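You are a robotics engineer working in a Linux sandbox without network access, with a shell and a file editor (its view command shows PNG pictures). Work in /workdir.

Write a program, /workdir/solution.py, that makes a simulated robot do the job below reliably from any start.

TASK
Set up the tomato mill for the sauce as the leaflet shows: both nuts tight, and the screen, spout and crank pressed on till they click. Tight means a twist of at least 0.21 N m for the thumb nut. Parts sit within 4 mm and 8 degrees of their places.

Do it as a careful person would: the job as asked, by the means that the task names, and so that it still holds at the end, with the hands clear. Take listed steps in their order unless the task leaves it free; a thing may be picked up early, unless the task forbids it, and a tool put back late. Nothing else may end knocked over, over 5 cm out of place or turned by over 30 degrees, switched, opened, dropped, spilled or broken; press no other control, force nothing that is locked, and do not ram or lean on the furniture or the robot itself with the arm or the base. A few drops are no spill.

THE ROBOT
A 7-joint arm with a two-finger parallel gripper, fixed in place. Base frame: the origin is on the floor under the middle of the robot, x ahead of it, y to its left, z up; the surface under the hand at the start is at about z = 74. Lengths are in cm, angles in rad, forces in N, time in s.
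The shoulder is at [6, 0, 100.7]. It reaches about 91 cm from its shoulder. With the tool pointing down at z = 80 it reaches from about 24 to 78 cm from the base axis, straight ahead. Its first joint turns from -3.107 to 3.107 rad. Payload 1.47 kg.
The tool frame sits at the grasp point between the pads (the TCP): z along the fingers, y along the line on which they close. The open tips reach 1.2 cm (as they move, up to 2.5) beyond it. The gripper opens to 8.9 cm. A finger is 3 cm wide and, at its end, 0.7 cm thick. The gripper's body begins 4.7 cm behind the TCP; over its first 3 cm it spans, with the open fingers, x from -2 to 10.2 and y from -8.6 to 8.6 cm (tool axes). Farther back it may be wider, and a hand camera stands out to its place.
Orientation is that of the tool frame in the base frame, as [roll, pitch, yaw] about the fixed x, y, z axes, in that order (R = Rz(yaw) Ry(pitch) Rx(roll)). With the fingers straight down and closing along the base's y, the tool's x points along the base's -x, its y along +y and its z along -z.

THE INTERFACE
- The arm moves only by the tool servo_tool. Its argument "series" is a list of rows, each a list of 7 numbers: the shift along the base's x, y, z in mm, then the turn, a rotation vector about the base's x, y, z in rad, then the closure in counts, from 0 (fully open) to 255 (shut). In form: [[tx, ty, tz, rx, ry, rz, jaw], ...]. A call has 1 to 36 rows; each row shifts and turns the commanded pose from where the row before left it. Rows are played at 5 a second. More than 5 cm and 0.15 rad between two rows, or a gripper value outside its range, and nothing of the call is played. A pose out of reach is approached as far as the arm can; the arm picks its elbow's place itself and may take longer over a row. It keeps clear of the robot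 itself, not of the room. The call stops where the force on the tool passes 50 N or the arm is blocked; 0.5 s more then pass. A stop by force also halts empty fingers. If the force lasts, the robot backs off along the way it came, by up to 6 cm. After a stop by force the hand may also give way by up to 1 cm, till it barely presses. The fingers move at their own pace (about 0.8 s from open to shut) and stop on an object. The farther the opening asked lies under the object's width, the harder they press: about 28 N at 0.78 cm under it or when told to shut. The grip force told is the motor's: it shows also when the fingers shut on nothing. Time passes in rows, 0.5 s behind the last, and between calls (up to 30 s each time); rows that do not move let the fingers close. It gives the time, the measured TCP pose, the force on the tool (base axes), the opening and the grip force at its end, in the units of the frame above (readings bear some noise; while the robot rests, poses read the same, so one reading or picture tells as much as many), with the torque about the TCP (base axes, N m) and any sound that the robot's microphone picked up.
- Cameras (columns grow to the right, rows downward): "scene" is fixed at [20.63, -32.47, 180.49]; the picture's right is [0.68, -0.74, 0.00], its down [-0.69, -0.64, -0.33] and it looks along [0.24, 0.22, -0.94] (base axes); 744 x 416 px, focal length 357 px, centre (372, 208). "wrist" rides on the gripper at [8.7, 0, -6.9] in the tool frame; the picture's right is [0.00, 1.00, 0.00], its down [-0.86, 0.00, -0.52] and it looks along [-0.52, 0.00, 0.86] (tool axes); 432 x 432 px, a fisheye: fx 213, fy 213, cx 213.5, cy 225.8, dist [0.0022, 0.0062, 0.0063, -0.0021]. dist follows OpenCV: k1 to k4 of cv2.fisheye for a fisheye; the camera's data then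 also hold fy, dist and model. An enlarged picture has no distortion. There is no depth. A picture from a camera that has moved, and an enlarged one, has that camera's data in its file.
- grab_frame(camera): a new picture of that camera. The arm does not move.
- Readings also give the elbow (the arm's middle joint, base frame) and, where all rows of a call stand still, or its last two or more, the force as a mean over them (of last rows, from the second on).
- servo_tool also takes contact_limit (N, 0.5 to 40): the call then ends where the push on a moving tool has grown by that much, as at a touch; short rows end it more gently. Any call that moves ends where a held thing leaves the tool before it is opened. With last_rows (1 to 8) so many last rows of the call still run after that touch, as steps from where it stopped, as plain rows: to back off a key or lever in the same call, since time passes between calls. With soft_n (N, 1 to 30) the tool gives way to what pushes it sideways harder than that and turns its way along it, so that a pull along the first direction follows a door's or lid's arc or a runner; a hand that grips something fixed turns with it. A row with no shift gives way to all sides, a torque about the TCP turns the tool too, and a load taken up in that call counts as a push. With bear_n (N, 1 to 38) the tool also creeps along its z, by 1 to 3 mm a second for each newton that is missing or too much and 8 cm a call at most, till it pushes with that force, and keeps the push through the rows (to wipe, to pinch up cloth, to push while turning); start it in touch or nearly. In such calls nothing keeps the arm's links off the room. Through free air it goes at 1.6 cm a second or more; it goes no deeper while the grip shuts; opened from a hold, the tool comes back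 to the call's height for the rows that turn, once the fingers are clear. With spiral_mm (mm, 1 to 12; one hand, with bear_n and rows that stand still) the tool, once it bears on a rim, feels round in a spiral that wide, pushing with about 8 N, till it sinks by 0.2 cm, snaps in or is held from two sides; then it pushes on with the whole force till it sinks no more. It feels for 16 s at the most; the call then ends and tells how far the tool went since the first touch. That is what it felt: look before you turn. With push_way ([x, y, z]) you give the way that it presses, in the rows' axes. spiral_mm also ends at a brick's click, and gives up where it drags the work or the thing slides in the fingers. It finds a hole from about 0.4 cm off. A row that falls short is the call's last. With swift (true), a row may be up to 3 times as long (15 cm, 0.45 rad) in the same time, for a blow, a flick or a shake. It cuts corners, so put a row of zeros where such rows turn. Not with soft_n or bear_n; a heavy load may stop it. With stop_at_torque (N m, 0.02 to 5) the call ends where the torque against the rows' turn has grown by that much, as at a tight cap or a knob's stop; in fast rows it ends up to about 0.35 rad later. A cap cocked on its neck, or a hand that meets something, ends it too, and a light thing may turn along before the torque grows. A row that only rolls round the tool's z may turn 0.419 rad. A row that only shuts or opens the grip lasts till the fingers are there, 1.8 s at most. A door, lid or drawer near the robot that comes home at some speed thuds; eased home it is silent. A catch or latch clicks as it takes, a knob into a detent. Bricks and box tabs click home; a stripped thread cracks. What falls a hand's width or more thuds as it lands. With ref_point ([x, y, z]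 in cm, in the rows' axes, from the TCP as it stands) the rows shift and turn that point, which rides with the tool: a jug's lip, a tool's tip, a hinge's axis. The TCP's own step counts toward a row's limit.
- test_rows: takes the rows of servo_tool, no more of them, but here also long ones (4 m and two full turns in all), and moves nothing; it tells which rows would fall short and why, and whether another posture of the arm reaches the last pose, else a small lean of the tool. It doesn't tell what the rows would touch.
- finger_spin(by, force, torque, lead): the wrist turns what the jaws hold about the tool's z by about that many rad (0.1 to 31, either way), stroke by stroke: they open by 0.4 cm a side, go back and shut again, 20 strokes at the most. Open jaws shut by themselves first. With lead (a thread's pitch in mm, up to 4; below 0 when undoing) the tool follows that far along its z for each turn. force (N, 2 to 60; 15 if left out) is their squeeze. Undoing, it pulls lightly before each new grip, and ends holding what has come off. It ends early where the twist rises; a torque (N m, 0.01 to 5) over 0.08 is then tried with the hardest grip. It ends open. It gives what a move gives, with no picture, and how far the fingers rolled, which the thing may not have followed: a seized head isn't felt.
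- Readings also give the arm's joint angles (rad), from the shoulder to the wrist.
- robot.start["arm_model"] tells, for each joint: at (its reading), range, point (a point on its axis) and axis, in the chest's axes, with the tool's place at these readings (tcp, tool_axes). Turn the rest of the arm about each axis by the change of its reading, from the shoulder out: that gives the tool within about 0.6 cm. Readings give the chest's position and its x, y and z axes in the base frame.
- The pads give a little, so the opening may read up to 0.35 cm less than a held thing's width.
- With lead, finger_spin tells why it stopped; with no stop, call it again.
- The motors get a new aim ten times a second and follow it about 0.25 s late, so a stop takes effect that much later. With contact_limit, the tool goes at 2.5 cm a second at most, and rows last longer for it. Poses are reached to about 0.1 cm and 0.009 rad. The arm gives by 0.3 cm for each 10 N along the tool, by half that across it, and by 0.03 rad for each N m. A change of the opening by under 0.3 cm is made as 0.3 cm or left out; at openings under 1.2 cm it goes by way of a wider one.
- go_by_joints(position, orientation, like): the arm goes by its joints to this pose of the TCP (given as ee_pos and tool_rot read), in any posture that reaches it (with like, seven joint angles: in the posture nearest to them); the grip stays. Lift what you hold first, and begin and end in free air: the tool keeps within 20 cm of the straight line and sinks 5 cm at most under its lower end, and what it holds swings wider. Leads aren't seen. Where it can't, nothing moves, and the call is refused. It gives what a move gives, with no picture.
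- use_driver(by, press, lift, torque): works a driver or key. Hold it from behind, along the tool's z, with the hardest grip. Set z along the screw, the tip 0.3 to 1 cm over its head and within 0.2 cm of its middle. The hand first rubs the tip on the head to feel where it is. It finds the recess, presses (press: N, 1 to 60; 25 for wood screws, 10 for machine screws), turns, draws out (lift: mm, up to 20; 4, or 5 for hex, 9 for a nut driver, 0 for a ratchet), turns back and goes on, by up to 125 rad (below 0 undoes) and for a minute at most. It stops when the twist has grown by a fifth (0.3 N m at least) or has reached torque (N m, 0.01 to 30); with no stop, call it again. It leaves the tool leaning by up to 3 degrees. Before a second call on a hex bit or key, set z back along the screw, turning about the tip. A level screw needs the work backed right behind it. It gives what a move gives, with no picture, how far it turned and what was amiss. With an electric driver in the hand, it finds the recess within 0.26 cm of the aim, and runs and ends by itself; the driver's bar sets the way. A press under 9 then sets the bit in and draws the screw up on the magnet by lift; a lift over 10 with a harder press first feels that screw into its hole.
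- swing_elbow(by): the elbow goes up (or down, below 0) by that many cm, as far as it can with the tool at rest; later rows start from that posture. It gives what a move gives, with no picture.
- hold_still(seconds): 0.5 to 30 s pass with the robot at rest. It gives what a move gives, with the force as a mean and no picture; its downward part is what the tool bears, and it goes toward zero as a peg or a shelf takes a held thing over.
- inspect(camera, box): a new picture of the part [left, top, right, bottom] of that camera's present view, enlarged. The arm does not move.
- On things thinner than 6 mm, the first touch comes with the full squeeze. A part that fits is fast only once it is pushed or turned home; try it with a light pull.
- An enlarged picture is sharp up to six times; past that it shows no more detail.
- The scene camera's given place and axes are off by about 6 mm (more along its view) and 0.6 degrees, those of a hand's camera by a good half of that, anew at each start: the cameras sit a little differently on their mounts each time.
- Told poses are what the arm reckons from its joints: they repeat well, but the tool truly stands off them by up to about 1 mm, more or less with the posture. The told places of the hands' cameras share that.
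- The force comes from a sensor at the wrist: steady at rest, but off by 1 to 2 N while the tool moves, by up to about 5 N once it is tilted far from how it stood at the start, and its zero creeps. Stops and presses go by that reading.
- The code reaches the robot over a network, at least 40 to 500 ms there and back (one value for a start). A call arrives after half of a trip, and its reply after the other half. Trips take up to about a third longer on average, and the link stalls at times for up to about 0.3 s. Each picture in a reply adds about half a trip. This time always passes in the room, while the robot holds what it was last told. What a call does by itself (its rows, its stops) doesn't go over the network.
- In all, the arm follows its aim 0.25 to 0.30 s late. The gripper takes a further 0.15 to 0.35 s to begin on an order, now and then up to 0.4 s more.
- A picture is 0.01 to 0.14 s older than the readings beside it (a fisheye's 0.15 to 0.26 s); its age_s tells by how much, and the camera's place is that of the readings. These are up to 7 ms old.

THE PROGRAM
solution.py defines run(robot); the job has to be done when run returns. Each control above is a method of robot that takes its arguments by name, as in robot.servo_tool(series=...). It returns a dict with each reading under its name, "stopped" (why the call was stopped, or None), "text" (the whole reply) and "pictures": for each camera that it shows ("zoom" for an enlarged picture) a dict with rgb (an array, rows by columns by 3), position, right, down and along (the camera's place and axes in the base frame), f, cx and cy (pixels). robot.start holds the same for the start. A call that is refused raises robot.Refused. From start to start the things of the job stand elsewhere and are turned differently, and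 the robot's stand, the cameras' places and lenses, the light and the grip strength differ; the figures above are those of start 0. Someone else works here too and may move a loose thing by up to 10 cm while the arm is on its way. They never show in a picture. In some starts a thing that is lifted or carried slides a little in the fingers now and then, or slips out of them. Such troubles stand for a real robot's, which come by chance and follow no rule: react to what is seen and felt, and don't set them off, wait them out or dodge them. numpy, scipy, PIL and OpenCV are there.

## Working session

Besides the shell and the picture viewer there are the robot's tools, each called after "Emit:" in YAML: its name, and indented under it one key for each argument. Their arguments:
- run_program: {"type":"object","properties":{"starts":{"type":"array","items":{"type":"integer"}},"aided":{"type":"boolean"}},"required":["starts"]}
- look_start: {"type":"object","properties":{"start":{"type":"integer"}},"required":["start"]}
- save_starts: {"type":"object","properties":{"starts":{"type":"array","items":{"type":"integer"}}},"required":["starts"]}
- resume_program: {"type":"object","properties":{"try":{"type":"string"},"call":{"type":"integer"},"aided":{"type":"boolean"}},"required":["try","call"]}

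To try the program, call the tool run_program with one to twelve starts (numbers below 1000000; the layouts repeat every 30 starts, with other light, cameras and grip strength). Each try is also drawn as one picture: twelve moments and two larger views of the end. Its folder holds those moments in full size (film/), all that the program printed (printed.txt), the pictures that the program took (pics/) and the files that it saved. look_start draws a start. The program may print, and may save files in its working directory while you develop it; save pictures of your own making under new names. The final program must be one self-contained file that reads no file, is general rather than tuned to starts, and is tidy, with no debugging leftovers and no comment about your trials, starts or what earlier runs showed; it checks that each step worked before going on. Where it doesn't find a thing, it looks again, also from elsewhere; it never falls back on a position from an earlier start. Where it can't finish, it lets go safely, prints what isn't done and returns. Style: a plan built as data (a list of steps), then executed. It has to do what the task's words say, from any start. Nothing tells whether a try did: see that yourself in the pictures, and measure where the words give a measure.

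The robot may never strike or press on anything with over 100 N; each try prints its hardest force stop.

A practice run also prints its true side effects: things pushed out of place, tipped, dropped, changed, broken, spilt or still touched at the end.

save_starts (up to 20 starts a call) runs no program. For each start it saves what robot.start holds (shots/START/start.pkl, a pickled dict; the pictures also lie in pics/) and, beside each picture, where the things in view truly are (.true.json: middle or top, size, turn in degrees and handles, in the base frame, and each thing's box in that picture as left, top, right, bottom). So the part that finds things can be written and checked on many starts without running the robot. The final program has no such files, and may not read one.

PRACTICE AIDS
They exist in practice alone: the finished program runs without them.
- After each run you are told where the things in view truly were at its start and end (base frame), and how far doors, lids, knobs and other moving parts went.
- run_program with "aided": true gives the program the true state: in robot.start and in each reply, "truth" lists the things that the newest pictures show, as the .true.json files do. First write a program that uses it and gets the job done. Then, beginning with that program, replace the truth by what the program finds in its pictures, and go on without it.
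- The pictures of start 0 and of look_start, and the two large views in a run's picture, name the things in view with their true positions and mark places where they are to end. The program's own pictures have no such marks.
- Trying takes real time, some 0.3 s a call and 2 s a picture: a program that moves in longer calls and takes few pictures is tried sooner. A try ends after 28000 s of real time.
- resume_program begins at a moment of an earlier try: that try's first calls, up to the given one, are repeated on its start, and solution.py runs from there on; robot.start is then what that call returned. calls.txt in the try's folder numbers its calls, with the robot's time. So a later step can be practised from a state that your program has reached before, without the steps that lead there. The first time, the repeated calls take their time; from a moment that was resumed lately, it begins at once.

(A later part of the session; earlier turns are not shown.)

```bash
cd /workdir/dev; sed -n 360,700p src/8_work.py
```

```text
        self.bench.poses[self.name] = self.lined_up(self.part, level)

    def review(self):
        """Looks once more whether the part is still in its place."""
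        bench, middle = self.bench, middle_of(self.name, self.seat)
        if bench.visit(bench.vantage(middle, distance, bench.azimuth(middle) + side, -0.1)
                       for distance, side in product((28, 34), (2.4, -2.4, 1.2, -1.2))):
            self.check()
            if not self.in_place:
                self.attempt()

    def aim_at(self, distance):
        """The tool pose that holds the part that far from its seat."""
        return shifted(self.lined_up(self.part, self.seat), -distance * self.way) @ inverse(self.bench.in_hand)

    def measure_mill(self):
        """Takes a picture of the seat's surroundings and finds the drift in it."""
        bench = self.bench
        names = [name for name in sorted(bench.mill)
                 if name != self.name and (name != "base" or self.step.parent == "base")]
        members = [(kind_of(name), bench.poses[name]) for name in names]
        points = np.vstack([self.points(*member) for member in members])
        picture = self.camera.zoom(points[np.linalg.norm(points - self.seat[:3, 3], axis=1) < 10])
        match = fit(members, self.drift, [picture], (0.08, 0.08, 0.05, 0.002, 0.002, 0.003), frame(self.seat[:3, 3]),
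                    (0.25, 0.15, 0.08, 0.06), [*bench.bodies([self.name, *names]), (self.kind, self.part)])
        if match.share > 0.35:
            self.drift = match.pose

    def sight(self):
        """Measures the held part and its seat from where the hand stands."""
        self.arm.rest()
        if self.measure_held() == np.inf:
            self.fail("the {} is not seen in the hand")
        self.measure_mill()

    def bring(self):
        bench, arm, step = self.bench, self.arm, self.step
        stance = self.placing(bench.in_hand, arm.width, bench.cloud([self.name]))
        if stance is None:
            self.fail("the {} cannot be brought to its seat in this grip")
        bench.travel(stance.path[0], stance.postures[0])
        self.sight()
        if step.run > step.sight:
            arm.line(self.aim_at(step.run))
            if not arm.line(self.aim_at(step.sight), 0.5, contact_limit=6):
                self.fail("the {} met something before its seat")
            self.sight()
        arm.line(self.aim_at(step.sight))
        self.idle, self.heard = arm.force, len(arm.clicks)

    def straighten(self):
        """Grasps a part that hangs loose on the mill and lifts it back onto its line."""
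        self.grasp(*self.choose(self.part) or self.fail("no grip on the {} is in reach"))
        self.arm.line(self.aim_at(max(self.left, 0)), 0.3)
        self.idle = self.arm.force

    def put(self):
        self.enter()
        self.press(self.step.push)
        self.release()
        self.open_and_withdraw()
        self.check()

    def slide(self, distance, force):
        """Goes on along the way till the part is that far from its seat or the force has grown so much."""
        return self.arm.line(shifted(self.arm.aim, (self.left - distance) * self.way), 0.2, contact_limit=force)

    def enter(self):
        """Slides the part on. One that has shifted in the fingers is aimed afresh; where it bears on a rim,
        the hand feels round for the hole."""
        arm, step = self.arm, self.step
        for _ in range(4):
            if self.slide(0.5 if step.push else step.stop, 5) and step.push:
                self.slide(step.stop, step.push)
            if any(self.clicks):
                return
            if self.measure_held() > 0.3:
                log('REAIM')  #DBG
                arm.line(shifted(arm.aim, (self.left - step.sight) * self.way), 0.5)
                self.sight()
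                arm.line(self.aim_at(step.sight))
            elif self.left < step.within:
                return
            else:
                arm.play([np.zeros(6)] * 3, bear_n=8, spiral_mm=4, push_way=self.way.tolist())
                arm.aim = shifted(arm.tool, max(self.push, 0) / 20 * self.way)
                self.ease()
        self.fail("the {} does not go in")

    def press(self, force):
        """Pushes along the way, a little harder each time, till a click is heard or the force is reached.
        After a click the push stays on, since the least pull may undo the fit behind it."""
        arm = self.arm
        if force:
            for _ in range(20):
                enough = self.locked or self.push > force or self.left < -0.5
                if enough or not arm.line(shifted(arm.aim, 0.2 * self.way)):
                    break
            if not self.locked:
                self.ease()

    def ease(self):
        """Takes the push off."""
        arm = self.arm
        arm.line(shifted(arm.aim, min((arm.tool - arm.aim)[:3, 3] @ self.way, 0) * self.way), 0.5)

    def release(self):
        """Books the part as lying on the mill's line, as far along as the hand has brought it."""
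        pose = self.lined_up(self.part, shifted(self.seat, -max(self.left, 0) * self.way))
        self.bench.poses[self.name], self.bench.held = inverse(self.drift) @ pose, None
        self.bench.mill.add(self.name)
        self.drift = np.eye(4)

    def check(self):
        """Measures where the part sits on the mill. The crank may hang askew till it has clicked."""
        bench = self.bench
        bench.open_up(self.arm.width)
        self.measure_mill()
        level = abs(upright(0, 0, 0, -heading(self.part))[:3, :3] @ self.way)
        sags = (0, -0.08) if self.kind == "crank" and not self.locked else (0,)
        match = bench.matches(self.name, [self.part @ frame(axes=turn(EY * sag)) for sag in sags],
                              [self.camera.zoom(self.points(self.kind, self.part))],
                              np.r_[0.08 + 0.2 * level, 0.02, 0.03, 0.01], (0.4, 0.25, 0.15, 0.08, 0.06))[0]
        bench.poses[self.name], self.drift = inverse(self.drift) @ match.pose, np.eye(4)
        log('CHECK', self.name, match.share, twist_of(inverse(self.seat) @ self.part)[:3]); truth_log(bench, self.name, match.pose)  #DBG
        if match.share < (0.33 if self.kind in ("crank", "pusher", "nut") else 0.5):
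            self.fail("the {} is not seen in its place")

    def shove(self, force):
        """Pushes the part home by its outer end, with the side of the shut fingers."""
        bench, arm = self.bench, self.arm
        core = SKINS[self.kind][np.hypot(*SKINS[self.kind][:, 1:].T) < 1.5]
        reach = (core @ -self.step.way).max() + FINGER_BREADTH / 2
        below = -0.7 if self.kind == "bush" else 1.7
        paths = []
        for roll, back in product(LEANS, (0, np.pi)):
            axes = turn(EX * roll) @ DOWN @ turn(EZ * back)
            place = -(self.left + reach + 0.7) * self.step.way + (below - tip_reach(0)) * axes[:, 2]
            tool = self.seat @ frame(place, axes)
            paths.append([backed(tool, 6), shifted(tool, self.left * self.way), tool])
        stance = best_stance(bench, paths, 0, bench.cloud([self.name]),
                             drawback=lambda path: float(path[0][:3, 0] @ self.way > 0))
        self.reach_in(stance, 0)
        self.idle = arm.force
        bench.held, bench.in_hand = self.name, inverse(shifted(stance.path[-1], 0.7 * self.way)) @ self.part
        self.slide(-1.0, min(force, 8))
        self.press(force)
        self.release()
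        arm.line(shifted(arm.aim, -0.8 * self.way))
        self.withdraw()

    def reach_in(self, stance, width):
        """Takes the empty hand, with that opening, into the stance."""
        if stance is None:
            self.fail("the {} is out of reach")
        self.arm.jaws(width)
        self.bench.travel(stance.path[0], stance.postures[0])
        if not self.arm.line(stance.path[-1], 0.5, contact_limit=5):
            self.fail("the hand met something on its way to the {}")

    def push_in(self):
        self.shove(7)

    def click_on(self):
        self.shove(HARDEST_PUSH)

    def draw_back(self):
        """Draws the worm against its stop by the end of its shaft."""
        bench, arm = self.bench, self.arm
        bush = carry(inverse(self.seat), bench.poses["bush"][:3, 3])
        end = bush[0] - 0.9 - FINGER_BREADTH / 2, 0, 0
        paths = [approach(self.seat @ grip.tool) for grip in grips(end, 1.0, (0.7,), rolls=LEANS)]
        stance = best_stance(bench, paths, 2.5, bench.cloud())
        self.reach_in(stance, 2.5)
        arm.jaws(0)
        arm.line(shifted(arm.aim, 1.8 * self.way), 0.2, contact_limit=4)
        self.ease()
        self.open_and_withdraw()

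    def pinch_on(self):
        """For the crank. The worm would give way to a plain push, so one fingertip bears on the bush and brakes
        the shaft, while the other closes on the hub."""
        bench, arm = self.bench, self.arm
        bush = carry(inverse(self.seat), bench.poses["bush"][:3, 3])
        toe, slant = np.array([bush[0] - 0.25, 0, 0]), turn(EY * -0.25)
        home = (toe[0] + 2.0) / slant[0, 0]

        def pose(width, roll, side):
            axes = turn(EX * roll) @ slant @ DOWN @ turn(EZ * side)
            tips = toe + turn(EX * roll) @ (1.1 * EZ - width / 2 * slant[:, 0])
            return self.seat @ frame(tips - tip_reach(width) * axes[:, 2], axes)

        widths = home + max(self.left, 0) + np.arange(0.7, -0.8, -0.32)
        options = {(roll, side): [backed(pose(widths[0], roll, side), distance) for distance in (6, 0.8)]
                   for roll, side in product(LEANS, (np.pi / 2, -np.pi / 2))}
        stance = best_stance(bench, options.values(), widths[0], bench.cloud())
        self.reach_in(stance, widths[0])
        arm.rest()
        choice = next(key for key, path in options.items() if path is stance.path)
        idle, down = arm.force, self.seat[:3, :3] @ turn(EX * choice[0]) @ -EZ
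        arm.line(pose(widths[0], *choice), 0.3, contact_limit=5)
        for _ in range(8):
            missing = BRAKE - (idle - arm.force) @ down
            if missing < 2:
                break
            arm.line(shifted(arm.aim, min(missing / 50, 0.3) * down))
        load = (arm.aim - pose(widths[0], *choice))[:3, 3] + 0.3 * self.way
        for width in widths[1:]:
            arm.set_jaws(width)
            arm.line(shifted(pose(width, *choice), load))
            arm.rest()
            log('x', width - home, arm.width - home, (arm.force - idle) @ self.seat[:3, :3], carry(inverse(self.seat), carry(arm.tool, [(0, s * arm.width / 2, tip_reach(arm.width)) for s in (-1, 1)])).round(2).tolist(), self.locked)  #DBG
            if self.locked:
                break
        arm.line(shifted(arm.aim, -0.3 * self.way))
        arm.line(shifted(pose(width, *choice), -0.3 * down - 0.3 * self.way))
        self.withdraw()
        bench.poses[self.name] = self.seat

    def tighten(self):
        """Winds the nut down in strokes that keep clear of the housing, and draws it tight."""
        bench, arm = self.bench, self.arm
        options = []
        for yaw in (np.pi / 2, -np.pi / 2):
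            middle = self.seat @ frame((0.7 + tip_reach(2.7)) * EZ, turn(EZ * yaw) @ DOWN)
            postures = arm.chain.follow([backed(middle, 7), rolled(middle, -STROKE / 2), rolled(middle, STROKE / 2)])
            if postures:
                options.append((abs(postures[0][6]), middle, postures[0]))
        if not options:
            self.fail("the {} is out of reach")
        _, middle, posture = min(options, key=lambda option: option[0])
        bench.travel(backed(middle, 7), posture)
        arm.set_jaws(NUT_OPENING + 0.4)
        if not (arm.line(backed(middle, 3)) and arm.line(middle, 0.3, contact_limit=5)):
            self.fail("the hand met something on its way to the {}")
        arm.jaws(0)
        for _ in range(30):
            if arm.width < NUT_OPENING - 0.4:
                middle = shifted(middle, 0.6 * (arm.tool - middle)[:3, 3] @ arm.tool[:3, 1] * arm.tool[:3, 1])
            arm.jaws(NUT_OPENING)
            arm.line(rolled(middle, STROKE / 2))
            free = all(arm.strokes(4, STROKE, NUT_OPENING, 0.15) for _ in range(3))
            self.tight = not free and self.draw_tight(middle)
            if self.tight:
                bench.poses[self.name] = self.seat
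                break
        arm.jaws(NUT_OPENING)
        arm.line(middle)
        self.withdraw()

    def draw_tight(self, middle):
        """One slow stroke, which ends once the twist stays high; tells whether it did."""
        arm, twists = self.arm, [0.0, 0.0]
        arm.jaws(NUT_OPENING)
        arm.line(rolled(middle, -STROKE / 2))
        arm.jaws(0)
        for roll in np.linspace(-0.45, 0.5, 20) * STROKE:
            arm.line(rolled(middle, roll))
            twists.append(-arm.torque @ middle[:3, 2])
            tight = np.median(twists[-3:]) > TIGHT
            if tight or (len(twists) > 7 and max(twists) < 0.1):
                break
        log('TWIST', np.round(twists[-5:], 2), tight)  #DBG
        return tight


PLAN = [
    Step("bowl", "base", (8.7, 0, 1.4), -EZ, 2.5, 2.5),
    Step("cup", "base", (18.3, 0, 1.4), -EZ, 2.5, 2.5),
    Step("housing", "base", (0, 0, 12.55), -EZ, 4.0, 4.0),
    Step("far nut", "base", (0, 5.8, 9.68), -EZ, 5.0, 2.3, 0.1, 0.95, finish=Fitter.tighten, locks=True),
    Step("near nut", "base", (0, -5.8, 9.68), -EZ, 5.0, 2.3, 0.1, 0.95, finish=Fitter.tighten, locks=True),
    Step("worm", "housing", (-3.2, 0, 0), -EX, 15.8, 8.5, 5.1, 5.4, finish=Fitter.push_in),
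    Step("screen", "housing", (2.8, 0, 0), -EX, 12.4, 2.3, -0.4, 0.8, PUSH_IN_GRIP, Fitter.click_on, True),
    Step("spout", "screen", (11.2, 0, 0), -EX, 3.0, 3.0, -0.4, 0.8, PUSH_IN_GRIP, Fitter.click_on, True),
    Step("bush", "housing", (-7.05, 0, 0), EX, 5.0, 5.0, finish=Fitter.push_in),
    Step("crank", "housing", (-8.2, 0, 0), EX, 3.0, 3.0, 0.1, 0.8, finish=Fitter.pinch_on, locks=True),
    Step("hopper", "housing", (0, 0, 3.72), -EZ, 3.3, 3.3, within=0.3),
    Step("pusher", "hopper", (0, 0, -0.6), -EZ, 9.5, 3.6),
]
STEPS = {step.part: step for step in PLAN}
TO_FIND = ["hopper", "rack", "bowl", "cup", "rest", "housing", "pusher", "far nut", "near nut"]
TO_REVIEW = ["bowl", "cup", "spout", "screen", "crank"]


def carry_out(fitter, action):
    """Does the action; after a trouble, finds out how things stand and goes on from there."""
    bench, name = fitter.bench, None
    for count in range(10):
        try:
            if name:
                bench.arm.rest()
                fitter.drift, fitter.stances = np.eye(4), {}
                Handler(bench, STEPS[bench.held or name]).recover()
            if count % 4 == 3:
                for other in bench.loose:
                    look_again(bench, other)
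            return (fitter.attempt if name else action)()
        except (Trouble, bench.arm.robot.Refused) as trouble:
            print(f"{fitter.name}: {trouble}")
            log('TROUBLE', trouble); bench.arm.rest(); snap(bench, f'trouble{bench.arm.robot.n}'); save_state(bench, f't{bench.arm.robot.n}')  #DBG
            name = trouble.part if getattr(trouble, "part", None) in STEPS else fitter.name
    raise Hopeless(f"the {fitter.name} could not be fitted")


def give_up(bench):
    """Lays down what the hand holds and takes the hand away."""
    arm = bench.arm
    with suppress(Trouble, arm.robot.Refused):
        if bench.holding:
            handler = Handler(bench, STEPS[bench.held])
            handler.back_out()
            handler.lay_down(lambda pose: True)
    with suppress(arm.robot.Refused):
        if bench.holding:
            arm.line(shifted(arm.aim, (TABLE - arm.aim[2, 3]) * EZ), 0.5, contact_limit=4)
        arm.jaws(arm.width + 1.0)
        arm.line(backed(arm.aim, 6.0), 0.5, contact_limit=8)


def run(robot):
    robot = Spy(robot)  #DBG
    bench, fitters, undone = Bench(robot), {}, [step.part for step in PLAN]
    try:
        find_base(bench)
        survey(bench, TO_FIND)
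        for step in PLAN:
            save_state(bench, PLAN.index(step)); log('== step', step.part)  #DBG
            fitter = fitters[step.part] = Fitter(bench, step)
            carry_out(fitter, fitter.attempt)
            undone.remove(step.part)
        save_state(bench, 12); log('== review')  #DBG
        for name in TO_REVIEW:
            undone.append(name)
            carry_out(fitters[name], fitters[name].review)
            undone.remove(name)
        log('ALL DONE')  #DBG
        print("The mill is set up.")
    except Exception as trouble:
        give_up(bench)
        print(f"Stopped: {trouble}. Not done: {', '.join(undone)}.")
```

```bash
cd /workdir/dev; for r in 1013 1017 1018; do echo "=== $r"; ./tr 060_start$r 3 200 | head -70; done
```

```text
=== 1013
  #78 servo t181 r673 [0. 0. 0.]  [56.26 17.69 94.59] F [-0.1  0.2  0. ] w 0.000 22.900  mean force: [-0.13, 0.09, 0.12]
  #79 hold_ t184 r674  {'seconds': 2} [56.26 17.69 94.58] F [-0.1  0.2  0.1] w 0.000 22.800  mean force: [-0.13, 0.09, 0.11]
DROPPED bowl 0.430 [54.82 21.62 89.19] [([56.1, 19.2, 76.5], 0)]
TROUBLE the bowl has slipped out of the fingers
  #162 servo t301 r771 [-0.   -0.01  6.  ] {'contact_limit': 15} [32.27 62.08 84.58] F [-0.1 -0.3 -3.5] w 5.590 28.300  
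  #163 go_by t302 r773   [32.25 62.07 92.6 ] F [-0.7 -0.2 -3.6] w 5.590 27.900 [ 1.17  0.8   0.    1.   -0.01  1.35  1.05] 
  #164 go_by t303 r774   [32.57 61.91 92.88] F [ 0.9 -0.6  0.6] w 3.330 2.000 [ 1.17  0.79  0.    1.01 -0.01  1.34  1.06] heard: thud | stopped: the held thing left the tool; 
TROUBLE the arm was stopped on its way: the held thing left the tool; 
  #289 servo t599 r1037 [0. 0. 0.]  [30.46 41.02 82.87] F [ 0.3 -0.4  0.1] w 0.000 18.800  mean force: [0.16, -0.41, 0.09]
  #290 hold_ t602 r1038  {'seconds': 2} [30.46 41.02 82.87] F [ 0.2 -0.6  0. ] w 0.000 18.700  mean force: [0.15, -0.43, 0.12]
DROPPED near nut -0.190 [30.49 41.05 80.08] []
TROUBLE the near nut has slipped out of the fingers
  #569 servo t1195 r1718 [0. 0. 0.]  [21.52 47.85 99.43] F [ 1.1 -0.2  0.4] w 0.000 22.300  mean force: [0.94, -0.17, 0.39]
  #570 hold_ t1197 r1719  {'seconds': 2} [21.51 47.85 99.43] F [ 1.1 -0.1  0.4] w 0.000 22.200  mean force: [0.93, -0.16, 0.37]
DROPPED crank 0.560 [ 24.13  49.23 101.24] [([39.3, 50.0, 75.2], 90)]
TROUBLE the crank has slipped out of the fingers
  #650 servo t1390 r2899 [0.43 0.29 0.07]  [-11.68  44.36  96.34] F [ 1.1 -0.4  0.6] w 8.890 0.000  
  REFUSED go_by_joints it found no way there; nothing moved
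  #651 servo t1392 r2900 [0.4  0.33 0.11]  [-11.63  44.54  96.33] F [ 1.  -0.4  0.7] w 8.890 0.100  stops so far: 1 | stopped in row 3: the arm was blocked (arm near the robot's body); 
TROUBLE the arm was stopped on its way: stopped in row 3: the arm was blocked (arm near the robot's body); 
  #694 servo t1485 r3247 [ 0.47  0.22 -0.08]  [-16.35  45.71  96.24] F [ 1.2 -0.3  0.7] w 8.890 0.100  stops so far: 3
  REFUSED go_by_joints it found no way there; nothing moved
  #695 servo t1487 r3248 [ 0.45  0.25 -0.03]  [-15.98  45.8   96.27] F [ 1.4 -0.3  0.9] w 8.890 0.000  stops so far: 4 | stopped in row 3: the arm was blocked (arm near the robot's body); 
TROUBLE the arm was stopped on its way: stopped in row 3: the arm was blocked (arm near the robot's body); 
  #740 servo t1582 r3549 [ 0.47  0.19 -0.11]  [-16.48  45.32  96.29] F [ 1.  -0.2  0.7] w 8.890 0.100  stops so far: 6
  REFUSED go_by_joints it found no way there; nothing moved
  #741 servo t1583 r3549 [ 0.46  0.22 -0.07]  [-16.23  45.44  96.25] F [1.1 0.2 1. ] w 8.890 0.200  stops so far: 7 | stopped in row 3: the arm was blocked (arm near the robot's body); 
TROUBLE the arm was stopped on its way: stopped in row 3: the arm was blocked (arm near the robot's body); 
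  #790 servo t1683 r3825 [0.43 0.31 0.07]  [-11.66  44.3   96.22] F [ 0.5 -0.4  1.2] w 8.890 0.100  stops so far: 7
  REFUSED go_by_joints it found no way there; nothing moved
  #791 servo t1684 r3826 [0.41 0.34 0.12]  [-11.65  44.34  96.23] F [0.6 0.1 0.6] w 8.890 0.100  stops so far: 8 | stopped in row 2: the arm was blocked (arm near the robot's body); 
TROUBLE the arm was stopped on its way: stopped in row 2: the arm was blocked (arm near the robot's body); 
  #830 servo t1768 r4041 [0.43 0.3  0.06]  [-11.66  44.38  96.32] F [ 0.9 -0.6  1.2] w 8.890 0.200  stops so far: 10
  REFUSED go_by_joints it found no way there; nothing moved
  #831 servo t1769 r4042 [0.41 0.34 0.11]  [-11.61  44.37  96.29] F [ 0.7 -0.4  1. ] w 8.890 0.000  stops so far: 11 | stopped in row 2: the arm was blocked (arm near the robot's body); 
TROUBLE the arm was stopped on its way: stopped in row 2: the arm was blocked (arm near the robot's body); 
  #877 servo t1865 r4244 [0.44 0.3  0.06]  [-11.32  44.05  96.27] F [ 0.4 -0.3  0.8] w 8.890 0.100  stops so far: 13
  REFUSED go_by_joints it found no way there; nothing moved
  #878 servo t1867 r4245 [0.42 0.33 0.11]  [-11.16  44.22  96.36] F [ 0.5 -0.8  1.1] w 8.890 0.000  stops so far: 14 | stopped in row 3: the arm was blocked (arm near the robot's body); 
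TROUBLE the arm was stopped on its way: stopped in row 3: the arm was blocked (arm near the robot's body); 
=== 1017
  #101 servo t208 r678 [0. 0. 0.]  [33.73 30.09 84.41] F [0.  0.3 0.1] w 0.000 22.700  mean force: [-0.07, 0.25, 0.05]
  #102 hold_ t211 r680  {'seconds': 2} [33.73 30.09 84.41] F [0.1 0.4 0.2] w 0.000 22.200  mean force: [-0.05, 0.24, 0.11]
DROPPED cup -0.290 [33.69 30.11 79.49] [([34.6, 30.0, 76.5], 0)]
TROUBLE the cup has slipped out of the fingers
  #399 servo t849 r1284 [0. 0. 0.]  [53.95 36.36 92.94] F [-0.1  0.2  0.5] w 0.000 20.100  mean force: [-0.32, 0.03, 0.63]
  #400 hold_ t851 r1286  {'seconds': 2} [53.95 36.36 92.95] F [-0.1  0.   0.9] w 0.000 20.400  mean force: [-0.33, 0.06, 0.63]
DROPPED spout 0.790 [52.1  37.39 91.25] [([55.5, 34.0, 76.5], 116)]
TROUBLE the spout has slipped out of the fingers
 fit85 spout share 0.37 [57.19 32.96 75.46] yaw 147.9 moved [ 0.07 -0.04  0.06] [-0.06 -1.52  0.2 ]  n1 first 0.37
  #453 servo t964 r1443 [-2.82  1.82 -6.83] {'contact_limit': 5} [57.67 32.58 82.1 ] F [-0.3  0.2  1. ] w 8.880 0.100  
 fit86 spout share 0.34 [57.11 33.01 75.52] yaw 148.1 moved [ 0.09 -0.    0.06] [-0.03  0.09  0.13]  n1 first 0.34
TROUBLE the spout is not where it was
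TRUTH spout err [-0.02 -0.01  0.11] tilt 90 c [49.0, 37.2, 86.2]
  #508 servo t1098 r1668 [0. 0. 0.] {'bear_n': 8, 'spiral_mm': 4, 'push_way': [-0.8685033423752947, 0.49567814903621116, 0.0022620457504901573]} [49.25 37.12 87.98] F [ 7.7 -1.5  1.6] w 3.460 27.700  
  #509 servo t1099 r1670 [ 0.34 -0.2  -0.  ]  [49.27 37.11 87.88] F [ 2.8 -1.2  1.8] w 3.460 27.800  
TROUBLE the spout does not go in
  #626 servo t1293 r1882 [0. 0. 0.]  [16.69 50.66 96.22] F [-0.2  0.9  1.5] w 0.000 22.000  mean force: [-0.16, 0.85, 1.39]
  #627 hold_ t1295 r1884  {'seconds': 2} [16.69 50.66 96.22] F [0.  0.9 1.4] w 0.000 22.200  mean force: [-0.18, 0.87, 1.39]
DROPPED crank 0.350 [18.25 53.09 94.18] [([19.6, 65.0, 75.2], 90)]
TROUBLE the crank has slipped out of the fingers
  #800 servo t1691 r3499 [ 0.51  0.29 -0.13]  [-20.73  46.87  96.  ] F [-0.1  0.3  1.1] w 8.880 0.000  
  REFUSED go_by_joints it found no way there; nothing moved
  #801 servo t1692 r3500 [ 0.5   0.32 -0.07]  [-20.7   46.92  96.01] F [-0.1 -0.1  1.1] w 8.880 0.000  stops so far: 1 | stopped in row 2: the arm was blocked (arm near the robot's body); 
TROUBLE the arm was stopped on its way: stopped in row 2: the arm was blocked (arm near the robot's body); 
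  #885 servo t1881 r3963 [ 0.47  0.37 -0.01]  [-24.    49.89  95.83] F [-0.8 -0.4  0.9] w 8.880 0.000  stops so far: 2
  REFUSED go_by_joints it found no way there; nothing moved
  #886 servo t1882 r3963 [0.46 0.39 0.07]  [-24.01  49.89  95.8 ] F [-0.4  0.1  1.1] w 8.880 0.200  stops so far: 3 | stopped in row 2: the arm was blocked (arm near the robot's body); 
TROUBLE the arm was stopped on its way: stopped in row 2: the arm was blocked (arm near the robot's body); 
  #1102 servo t2446 r5490 [0. 0. 0.]  [12.55 48.41 76.96] F [-0.3  0.   1.3] w 1.720 0.000  mean force: [-0.52, -0.19, 1.32] | stops so far: 5
  #1103 servo t2448 r5491 [-0.01 -0.04  4.  ]  [12.55 48.39 80.98] F [-0.6 -0.3  1.3] w 1.720 0.100  stops so far: 5
  #1104 servo t2449 r5492 [-0.01 -0.04  4.  ]  [12.53 48.36 84.93] F [-0.5 -0.6  1.1] w 1.720 0.100  stops so far: 5
TROUBLE the way for the crank cannot be cleared
  #1211 servo t2761 r6620 [0. 0. 0.]  [12.69 48.39 76.96] F [-0.6 -0.5  1.3] w 1.720 0.000  mean force: [-0.67, -0.44, 1.43] | stops so far: 5
  #1212 servo t2763 r6621 [-0.   -0.03  4.  ]  [12.69 48.39 80.97] F [-0.4  0.1  1. ] w 1.720 0.100  stops so far: 5
  #1213 servo t2764 r6622 [-0.   -0.03  4.  ]  [12.65 48.3  85.  ] F [-0.6 -0.8  1.2] w 1.720 0.000  stops so far: 5
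TROUBLE the way for the crank cannot be cleared
  #1320 servo t3075 r7757 [0. 0. 0.]  [12.56 48.45 76.99] F [-0.4 -0.3  1.4] w 1.720 0.100  mean force: [-0.54, -0.6, 1.4] | stops so far: 5
  #1321 servo t3077 r7757 [-0.01 -0.03  4.  ]  [12.51 48.36 80.98] F [-0.6 -0.6  0.7] w 1.720 0.000  stops so far: 5
  #1322 servo t3078 r7758 [-0.01 -0.03  4.  ]  [12.54 48.4  85.03] F [-0.7 -0.7  1.1] w 1.720 0.000  stops so far: 5
TROUBLE the way for the crank cannot be cleared
  #1429 servo t3391 r8807 [0. 0. 0.]  [12.48 48.4  77.04] F [-0.5 -0.4  1.5] w 1.720 0.000  mean force: [-0.84, -0.45, 1.58] | stops so far: 5
  #1430 servo t3392 r8808 [ 0.   -0.03  4.  ]  [12.46 48.41 81.07] F [-0.9 -0.6  1.6] w 1.720 0.000  stops so far: 5
  #1431 servo t3394 r8809 [ 0.   -0.03  4.  ]  [12.47 48.3  85.09] F [-0.7 -0.6  1.3] w 1.720 0.200  stops so far: 5
TROUBLE the way for the crank cannot be cleared
  #1550 servo t3727 r9762 [0. 0. 0.]  [12.69 48.35 77.02] F [-0.7 -0.1  1.7] w 1.720 0.100  mean force: [-0.42, -0.16, 1.82] | stops so far: 5
  #1551 servo t3728 r9763 [-0.03 -0.05  4.  ]  [12.58 48.37 81.04] F [-0.3 -0.2  1.7] w 1.720 0.000  stops so far: 5
  #1552 servo t3729 r9763 [-0.03 -0.05  4.  ]  [12.55 48.25 85.  ] F [-0.7 -0.3  1.3] w 1.720 0.100  stops so far: 5
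TROUBLE the way for the crank cannot be cleared
  #1659 servo t4040 r10760 [0. 0. 0.]  [12.64 48.42 76.97] F [-0.8 -0.2  1.9] w 1.720 0.000  mean force: [-0.53, -0.31, 2.07] | stops so far: 5
  #1660 servo t4041 r10760 [-0.01 -0.03  4.  ]  [12.59 48.38 81.  ] F [-0.5 -0.1  2. ] w 1.720 0.000  stops so far: 5
  #1661 servo t4042 r10761 [-0.01 -0.03  4.  ]  [12.52 48.28 84.94] F [-0.5  0.1  1.7] w 1.720 0.000  stops so far: 5
TROUBLE the way for the crank cannot be cleared
  #1817 servo t4467 r11926 [0. 0. 0.]  [12.67 48.53 77.04] F [-0.9 -0.7  2.4] w 1.720 0.100  mean force: [-0.89, -0.62, 2.61] | stops so far: 5
  #1818 servo t4468 r11927 [-0.   -0.02  4.  ]  [12.66 48.47 81.08] F [-0.9 -0.6  2.4] w 1.720 0.000  stops so far: 5
  #1819 servo t4470 r11928 [-0.   -0.02  4.  ]  [12.65 48.45 85.05] F [-1.2 -0.6  2.3] w 1.720 0.000  stops so far: 5
TROUBLE the way for the crank cannot be cleared
=== 1018
  #75 servo t180 r643 [0. 0. 0.]  [51.86 20.05 84.33] F [-0.7 -0.3  0. ] w 0.000 22.700  mean force: [-0.62, -0.24, -0.15]
  #76 hold_ t183 r645  {'seconds': 2} [51.86 20.05 84.33] F [-0.6 -0.3 -0.1] w 0.000 22.500  mean force: [-0.66, -0.28, -0.12]
DROPPED bowl -0.420 [49.69 23.75 78.88] [([50.8, 20.8, 76.5], 0)]
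TROUBLE the bowl has slipped out of the fingers
  #273 servo t592 r998 [0. 0. 0.]  [26.92 62.34 81.82] F [-0.3 -0.3  0.5] w 0.000 23.300  mean force: [-0.46, -0.32, 0.33]
  #274 hold_ t595 r999  {'seconds': 2} [26.92 62.34 81.82] F [-0.5 -0.3  0.2] w 0.000 22.700  mean force: [-0.47, -0.3, 0.36]
DROPPED near nut -0.410 [26.94 62.35 79.12] []
TROUBLE the near nut has slipped out of the fingers
  #313 servo t701 r1357 [-0.03 -1.95  2.02]  [-13.78  53.87  92.59] F [-0.8  0.1  0.1] w 2.690 27.700  
  REFUSED go_by_joints it found no way there; nothing moved
  #314 servo t703 r1359 [ 0.17 -1.81  3.36]  [-13.85  52.51  94.77] F [-1.7 -0.5  0. ] w 2.690 28.400  stops so far: 1 | stopped in row 3: the arm was blocked (arm near the robot's body); 
TROUBLE the arm was stopped on its way: stopped in row 3: the arm was blocked (arm near the robot's body); 
  #435 servo t1018 r1651 [0. 0. 0.]  [52.61 43.94 92.96] F [-0.4 -0.1  0.1] w 0.000 22.700  mean force: [-0.45, -0.33, 0.06] | stops so far: 1
  #436 hold_ t1021 r1652  {'seconds': 2} [52.61 43.94 92.96] F [-0.4 -0.3  0.1] w 0.000 22.400  mean force: [-0.47, -0.33, 0.06] | stops so far: 1
DROPPED worm 0.780 [49.03 46.16 91.57] [([58.0, 52.6, 76.3], 90)]
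TROUBLE the worm has slipped out of the fingers
  #516 servo t1160 r1834 [0. 0. 0.]  [59.25 36.9  86.5 ] F [-0.1  0.1  0.1] w 0.000 22.100  mean force: [-0.09, -0.02, 0.2] | stops so far: 1
  #517 hold_ t1162 r1835  {'seconds': 2} [59.25 36.9  86.5 ] F [-0.1 -0.1  0.2] w 0.000 22.400  mean force: [-0.1, -0.03, 0.18] | stops so far: 1
DROPPED screen -0.100 [57.89 37.93 85.61] [([63.8, 34.6, 79.0], 91)]
TROUBLE the screen has slipped out of the fingers
  #617 servo t1303 r1999 [0. 0. 0.]  [54.   21.46 78.21] F [-0.7  0.2  0. ] w 7.810 0.100  mean force: [-0.59, 0.17, -0.13] | stops so far: 1
  #618 servo t1305 r2000 [-0.85  0.03  3.91]  [53.13 21.53 82.13] F [-0.4  0.  -0.5] w 7.810 0.200  stops so far: 1
  #619 servo t1306 r2001 [-0.85  0.03  3.91]  [52.18 21.59 85.94] F [-0.6  0.3 -0.6] w 7.810 0.100  stops so far: 1
TROUBLE the screen did not go home
```

```bash
cd /workdir/dev; cat src/9_dbg.py; cat x6.py; cat mkk
```

```text
# ---- debug harness
import pickle, time, sys, os
np.set_printoptions(precision=2, suppress=True, linewidth=200)
LOG = []; DBGROUTE = []
def twist_of(pose): return np.r_[pose[:3, 3], turn_of(pose[:3, :3])]
def log(*a):
    s = ' '.join(f'{x:.3f}' if isinstance(x, (float, np.floating)) else str(x) for x in a)
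    with open('log.txt', 'a') as f: f.write(s + '\n')

class Spy:
    def __init__(s, robot, n=0):
        s.r = robot; s.start = robot.start; s.Refused = robot.Refused; s.n = n; s.t0 = time.time(); s.truth = None
    def __getattr__(s, name):
        f = getattr(s.r, name)
        def call(**k):
            try: r = f(**k)
            except Exception as e:
                log('  REFUSED', name, str(e)[:300]); raise
            s.n += 1
            if 'truth' in r: s.truth = r['truth']
            if name in ('inspect', 'grab_frame'):
                if 'heard' in r['text']: log(f'  #{s.n} {name}', [l for l in r['text'].split('\n') if 'heard' in l])
            else:
                known = ('time_s','ee_pos','tool_rot','force:','torque','gripper_width','grasp_force','joint angles','elbow','chest','joints allow','truth')
                extra = [l for l in r['text'].split('\n') if l.strip() and not l.startswith(known)]
                kk = {a: b for a, b in k.items() if a not in ('series', 'position', 'orientation', 'like')}
                d = np.sum(k['series'], 0)[:3] / 10 if 'series' in k else ''
                log(f"  #{s.n} {name[:5]} t{r['time_s']:.0f} r{time.time()-s.t0:.0f}", d, kk or '', np.array(r['ee_pos']), 'F', np.round(r['force'], 1), 'T', np.array(r['torque']), 'w', r['gripper_width'], r['grasp_force'],
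                    np.array(r['joint angles']) if name == 'go_by_joints' else '', ' | '.join(extra)[:400])
            return r
        return call

def quietly(f):
    def g(self, *a):
        global QUIET
        QUIET = True; FITS.clear()
        try: return f(self, *a)
        finally:
            QUIET = False
            if FITS:
                args, m = max(FITS, key=lambda x: x[1].share); k = len(FITS); record(m, time.time(), FITS[0][0][0], FITS[0][0][1], *args[2:], note=f'n{k} first {FITS[0][1].share:.2f}')
                if isinstance(self, Handler): _truth_log(self.bench, self.name, self.part)
    return g
FITS = []
Handler.measure_held = quietly(Handler.measure_held)
Bench.matches = quietly(Bench.matches)

def pose_str(p): return f"{p[:3,3]} yaw {np.degrees(heading(p)):.1f}"

def draw(pic, bodies, screens=(), col=(0, 255, 0), im=None, k=1):
    if im is None:
        im = np.ascontiguousarray(pic.rgb[:, :, ::-1].astype(np.uint8))
        if k != 1: im = cv2.resize(im, None, fx=k, fy=k, interpolation=cv2.INTER_CUBIC)
    if bodies:
        pts, _ = pic.outline(bodies, max(0.08, 5 / pic.scale(bodies[0][1][:3, 3])), screens)
        px = pic.project(pts)
        for u, v in px[pic.holds(px)]: cv2.circle(im, (int(round(((u + .5) * k - .5) * 16)), int(round(((v + .5) * k - .5) * 16))), 11, col, -1, cv2.LINE_AA, 4)
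    return im

_fit = fit
NFIT = [0]
def fit(members, pose, pictures, slack, pivot=None, reaches=(0.3, 0.15, 0.08), screens=(), camera_slack=(0,)*6):
    t = time.time()
    m = _fit(members, pose, pictures, slack, pivot, reaches, screens, camera_slack)
    if QUIET: FITS.append(((members, pose, pictures, slack, pivot, reaches, screens, camera_slack), m)); return m
    return record(m, t, members, pose, pictures, slack, pivot, reaches, screens, camera_slack)
def record(m, t, members, pose, pictures, slack, pivot, reaches, screens, camera_slack, note=''):
    NFIT[0] += 1
    pv = frame(pose[:3, 3]) if pivot is None else pivot
    d = twist_of(inverse(pv) @ m.pose @ inverse(pose) @ pv)
    log(f' fit{NFIT[0]}', '+'.join(k for k, _ in members), f'share {m.share:.2f}', pose_str(m.pose), 'moved', d[:3], np.degrees(d[3:]), ('fix ' + str(twist_of(m.fix).round(4).tolist())) if any(camera_slack) else '', note or f'{time.time()-t:.1f}s')
    os.makedirs('fits', exist_ok=True)
    ims = []
    for p in pictures[:4]:
        im = draw(p.taken_from(p.pose @ m.fix), [(k, m.pose @ pl) for k, pl in members], screens)
        cv2.putText(im, f'{NFIT[0]} {members[0][0]} {m.share:.2f}', (3, 14), 0, .5, (0, 255, 255), 1); ims.append(im)
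    pk = [dict({k: v for k, v in vars(p).items() if k not in ('rgb', 'cache', 'hand')}, jpg=cv2.imencode('.jpg', p.rgb.astype(np.uint8), [1, 97, cv2.IMWRITE_JPEG_SAMPLING_FACTOR, cv2.IMWRITE_JPEG_SAMPLING_FACTOR_444])[1], blocks=p.hand[0].blocks, tool=p.hand[1]) for p in pictures]
    pickle.dump(dict(members=members, pose=pose, pictures=pk, slack=slack, pivot=pivot, reaches=reaches, screens=screens, camera_slack=camera_slack, out=m.pose, share=m.share, fix=m.fix), open(f'fits/{NFIT[0]:03d}.pkl', 'wb'))
    if ims: cv2.imwrite(f'fits/{NFIT[0]:03d}.jpg', np.hstack(ims), [1, 88])
    return m
QUIET = False

def save_state(b, tag):
    r = b.arm.robot; b.arm.robot = None; cache = b.camera.lens.cache; b.camera.lens.cache = {}; rep = b.arm.reply
    b.arm.reply = {k: v for k, v in rep.items() if k not in ('pictures', 'truth')}
    lens = {k: v for k, v in vars(b.camera.lens).items() if k not in ('hand',)}
    st = dict(n=r.n, bench={k: v for k, v in vars(b).items() if k not in ('arm', 'camera')}, arm={k: v for k, v in vars(b.arm).items() if k != 'chain'},
              chain=vars(b.arm.chain), cam={k: v for k, v in vars(b.camera).items() if k not in ('arm', 'lens')}, lens=lens)
    pickle.dump(st, open(f'state_{tag}.pkl', 'wb'))
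    b.arm.robot = r; b.arm.reply = rep
    log(f'== state {tag} at call {r.n}')

def load_state(robot, path):
    st = pickle.load(open(path, 'rb'))
    def make(cls, d):
        o = cls.__new__(cls); vars(o).update(d); return o
    b = make(Bench, st['bench']); b.arm = make(Arm, st['arm']); b.arm.chain = make(Chain, st['chain'])
    b.camera = make(Camera, st['cam']); b.camera.arm = b.arm; b.camera.lens = make(Picture, st['lens'])
    if not isinstance(b.arm.clicks, list): b.arm.clicks = [True] * b.arm.clicks
    if hasattr(b, 'taken'): b.moved, b.mill, b.held_width = b.taken, set(b.mill), 2.0; del b.taken
    vars(b).setdefault('bumps', []); vars(b.arm).setdefault('slipped', False)
    b.arm.robot = Spy(robot, st['n']) if robot is not None else None
    return b

def finger_check(b):
    tip = tip_reach(0); sh = Shape()
    sh.bars = [(np.array([1.5, y, tip - 1.7]), np.array([1.5, y, tip - .2])) for y in (-.62, .62)] + [(np.array([1.5, -.6, tip - .1]), np.array([1.5, .6, tip - .1]))]
    SHAPES['fingers'] = sh
    b.arm.jaws(0); b.arm.rest(); p = b.camera.zoom(carry(b.arm.tool, [(0, 0, 1.0)]), 2.5); tool = p.hand[1]; p.hand = (Shape(), tool)
    k = _fit([('fingers', np.eye(4))], tool, [p], (0, .4, .2, 0, 0, 0), tool, (.4, .3, .2, .1, .06, .04))
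    log('FINGERS', (inverse(tool) @ k.pose)[1:3, 3], k.share); b.arm.jaws(WIDEST)

def snap(b, tag, points=None):
    p = b.camera.wide() if points is None else b.camera.zoom(points)
    cv2.imwrite(f'{tag}.jpg', np.hstack([draw(p, []), draw(p, [(k, q) for k, q in b.bodies([b.held]) if k != 'leaflet'] + ([(kind_of(b.held), b.arm.tool @ b.in_hand)] if b.held else []))]))

def load_fit(path):
    d = pickle.load(open(path, 'rb')); ps = []
    for k in d['pictures']:
        p = Picture.__new__(Picture); vars(p).update(k); p.rgb = cv2.imdecode(k['jpg'], 1).astype(np.float32); p.cache = {}
        sh = Shape(); sh.blocks = k['blocks']; p.hand = (sh, k['tool']); ps.append(p)
    d['pictures'] = ps
    return d

MIDS = {k: (v.min(0) + v.max(0)) / 2 for k, v in SKINS.items()}
def truth_log(b, name, pose):
    if not QUIET: _truth_log(b, name, pose)
def _truth_log(b, name, pose):
    k = kind_of(name); c = carry(pose, MIDS[k])
    ts = [t for t in (b.arm.robot.truth or []) if k in t['name'] and 'rest' not in t['name']]
    if ts:
        t = min(ts, key=lambda t: np.linalg.norm(c - t['centre']))
        log('TRUTH', name, 'err', c - t['centre'], 'tilt', t['tilt'], 'c', t['centre'])

def keep(pics, name):
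    pickle.dump([dict({k: v for k, v in vars(p).items() if k not in ('cache', 'hand', 'rgb')}, rgb=p.rgb.astype(np.uint8), blocks=p.hand[0].blocks, tool=p.hand[1]) for p in pics], open(name, 'wb'))
def unkeep(name):
    ps = []
    for k in pickle.load(open(name, 'rb')):
        p = Picture.__new__(Picture); vars(p).update(k); p.rgb = k['rgb'].astype(np.float32); p.cache = {}
        sh = Shape(); sh.blocks = k['blocks']; p.hand = (sh, k['tool']); ps.append(p)
    return ps
RNG = None; DROP = {}
def let_go(self):
    b, arm = self.bench, self.arm
    arm.set_jaws(arm.width + 1.2); a = RNG.uniform(0, 6.3)
    arm.play([np.r_[0.25 * np.cos(a), 0.25 * np.sin(a), 0.2, 0, 0, 0]] * 5); arm.jaws(0); arm.robot.hold_still(seconds=2)
    arm.robot.grab_frame(camera='scene')
    log('DROPPED', self.name, DROP.pop(self.name), self.part[:3, 3], [(t['centre'], t['tilt']) for t in arm.robot.truth or [] if self.kind in t['name'] and 'rest' not in t['name']])
    self.feel()
_bring = Fitter.bring
def bring(self):
    b, arm = self.bench, self.arm
    if self.name in DROP:
        f = DROP[self.name]
        if f < 0: arm.line(shifted(arm.aim, 5 * f * EZ))
        else:
            st = self.placing(b.in_hand, arm.width, b.cloud([self.name]))
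            route = np.array([arm.joints, *b.route(st.path[0], st.postures[0])])
            d = np.r_[0, np.cumsum([np.linalg.norm((arm.chain.forward(p)[0] - arm.chain.forward(q)[0])[:3, 3]) + 1e-3 for p, q in zip(route, route[1:])])]
            q = np.array([np.interp(f * d[-1], d, c) for c in route.T])
            for p in [*route[1:][d[1:] < f * d[-1]], q]:
                for j in np.linspace(arm.joints, p, int((abs(p - arm.joints) / LONGEST_SWING).max()) + 2)[1:]: arm.swing(arm.chain.forward(j)[0], j)
        let_go(self)
    _bring(self)
Fitter.bring = bring
_run = run
def run(robot):
    global RNG
    RNG = np.random.default_rng(int(robot.start['pictures']['wrist']['rgb'].sum()) + SEED)
    for i in RNG.choice(POOL, COUNT, replace=False): DROP[PLAN[i].part] = round(RNG.uniform(-0.5, 0.9), 2)
    log('PLANNED', DROP); _run(robot)
#!/bin/bash
# mkk "RUN:STATE:FIRST:LAST ..." [patch files]  -> one resume program for several moments
cd /workdir/dev; c=$1; shift
{ echo "CASES='''$c'''.split()"; cat "$@" /dev/null x5.py; cat <<'P'
_resume = run
def run(robot):
    global STATE, FIRST, LAST
    def path(c): return '/workdir/runs/%s/state_%s.pkl' % tuple(c.split(':')[:2])
    c = min(CASES, key=lambda c: np.linalg.norm(pickle.load(open(path(c), 'rb'))['arm']['joints'] - robot.start['joint angles']))
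    STATE, (FIRST, LAST) = path(c), map(int, c.split(':')[2:]); log('CASE', c); _resume(robot)
P
} > /tmp/xx.py; python3 build.py /tmp/xx.py
for k in $c; do IFS=: read r s f l <<< $k; echo $r $(grep "== state $s at" ../runs/$r/log.txt); done
```

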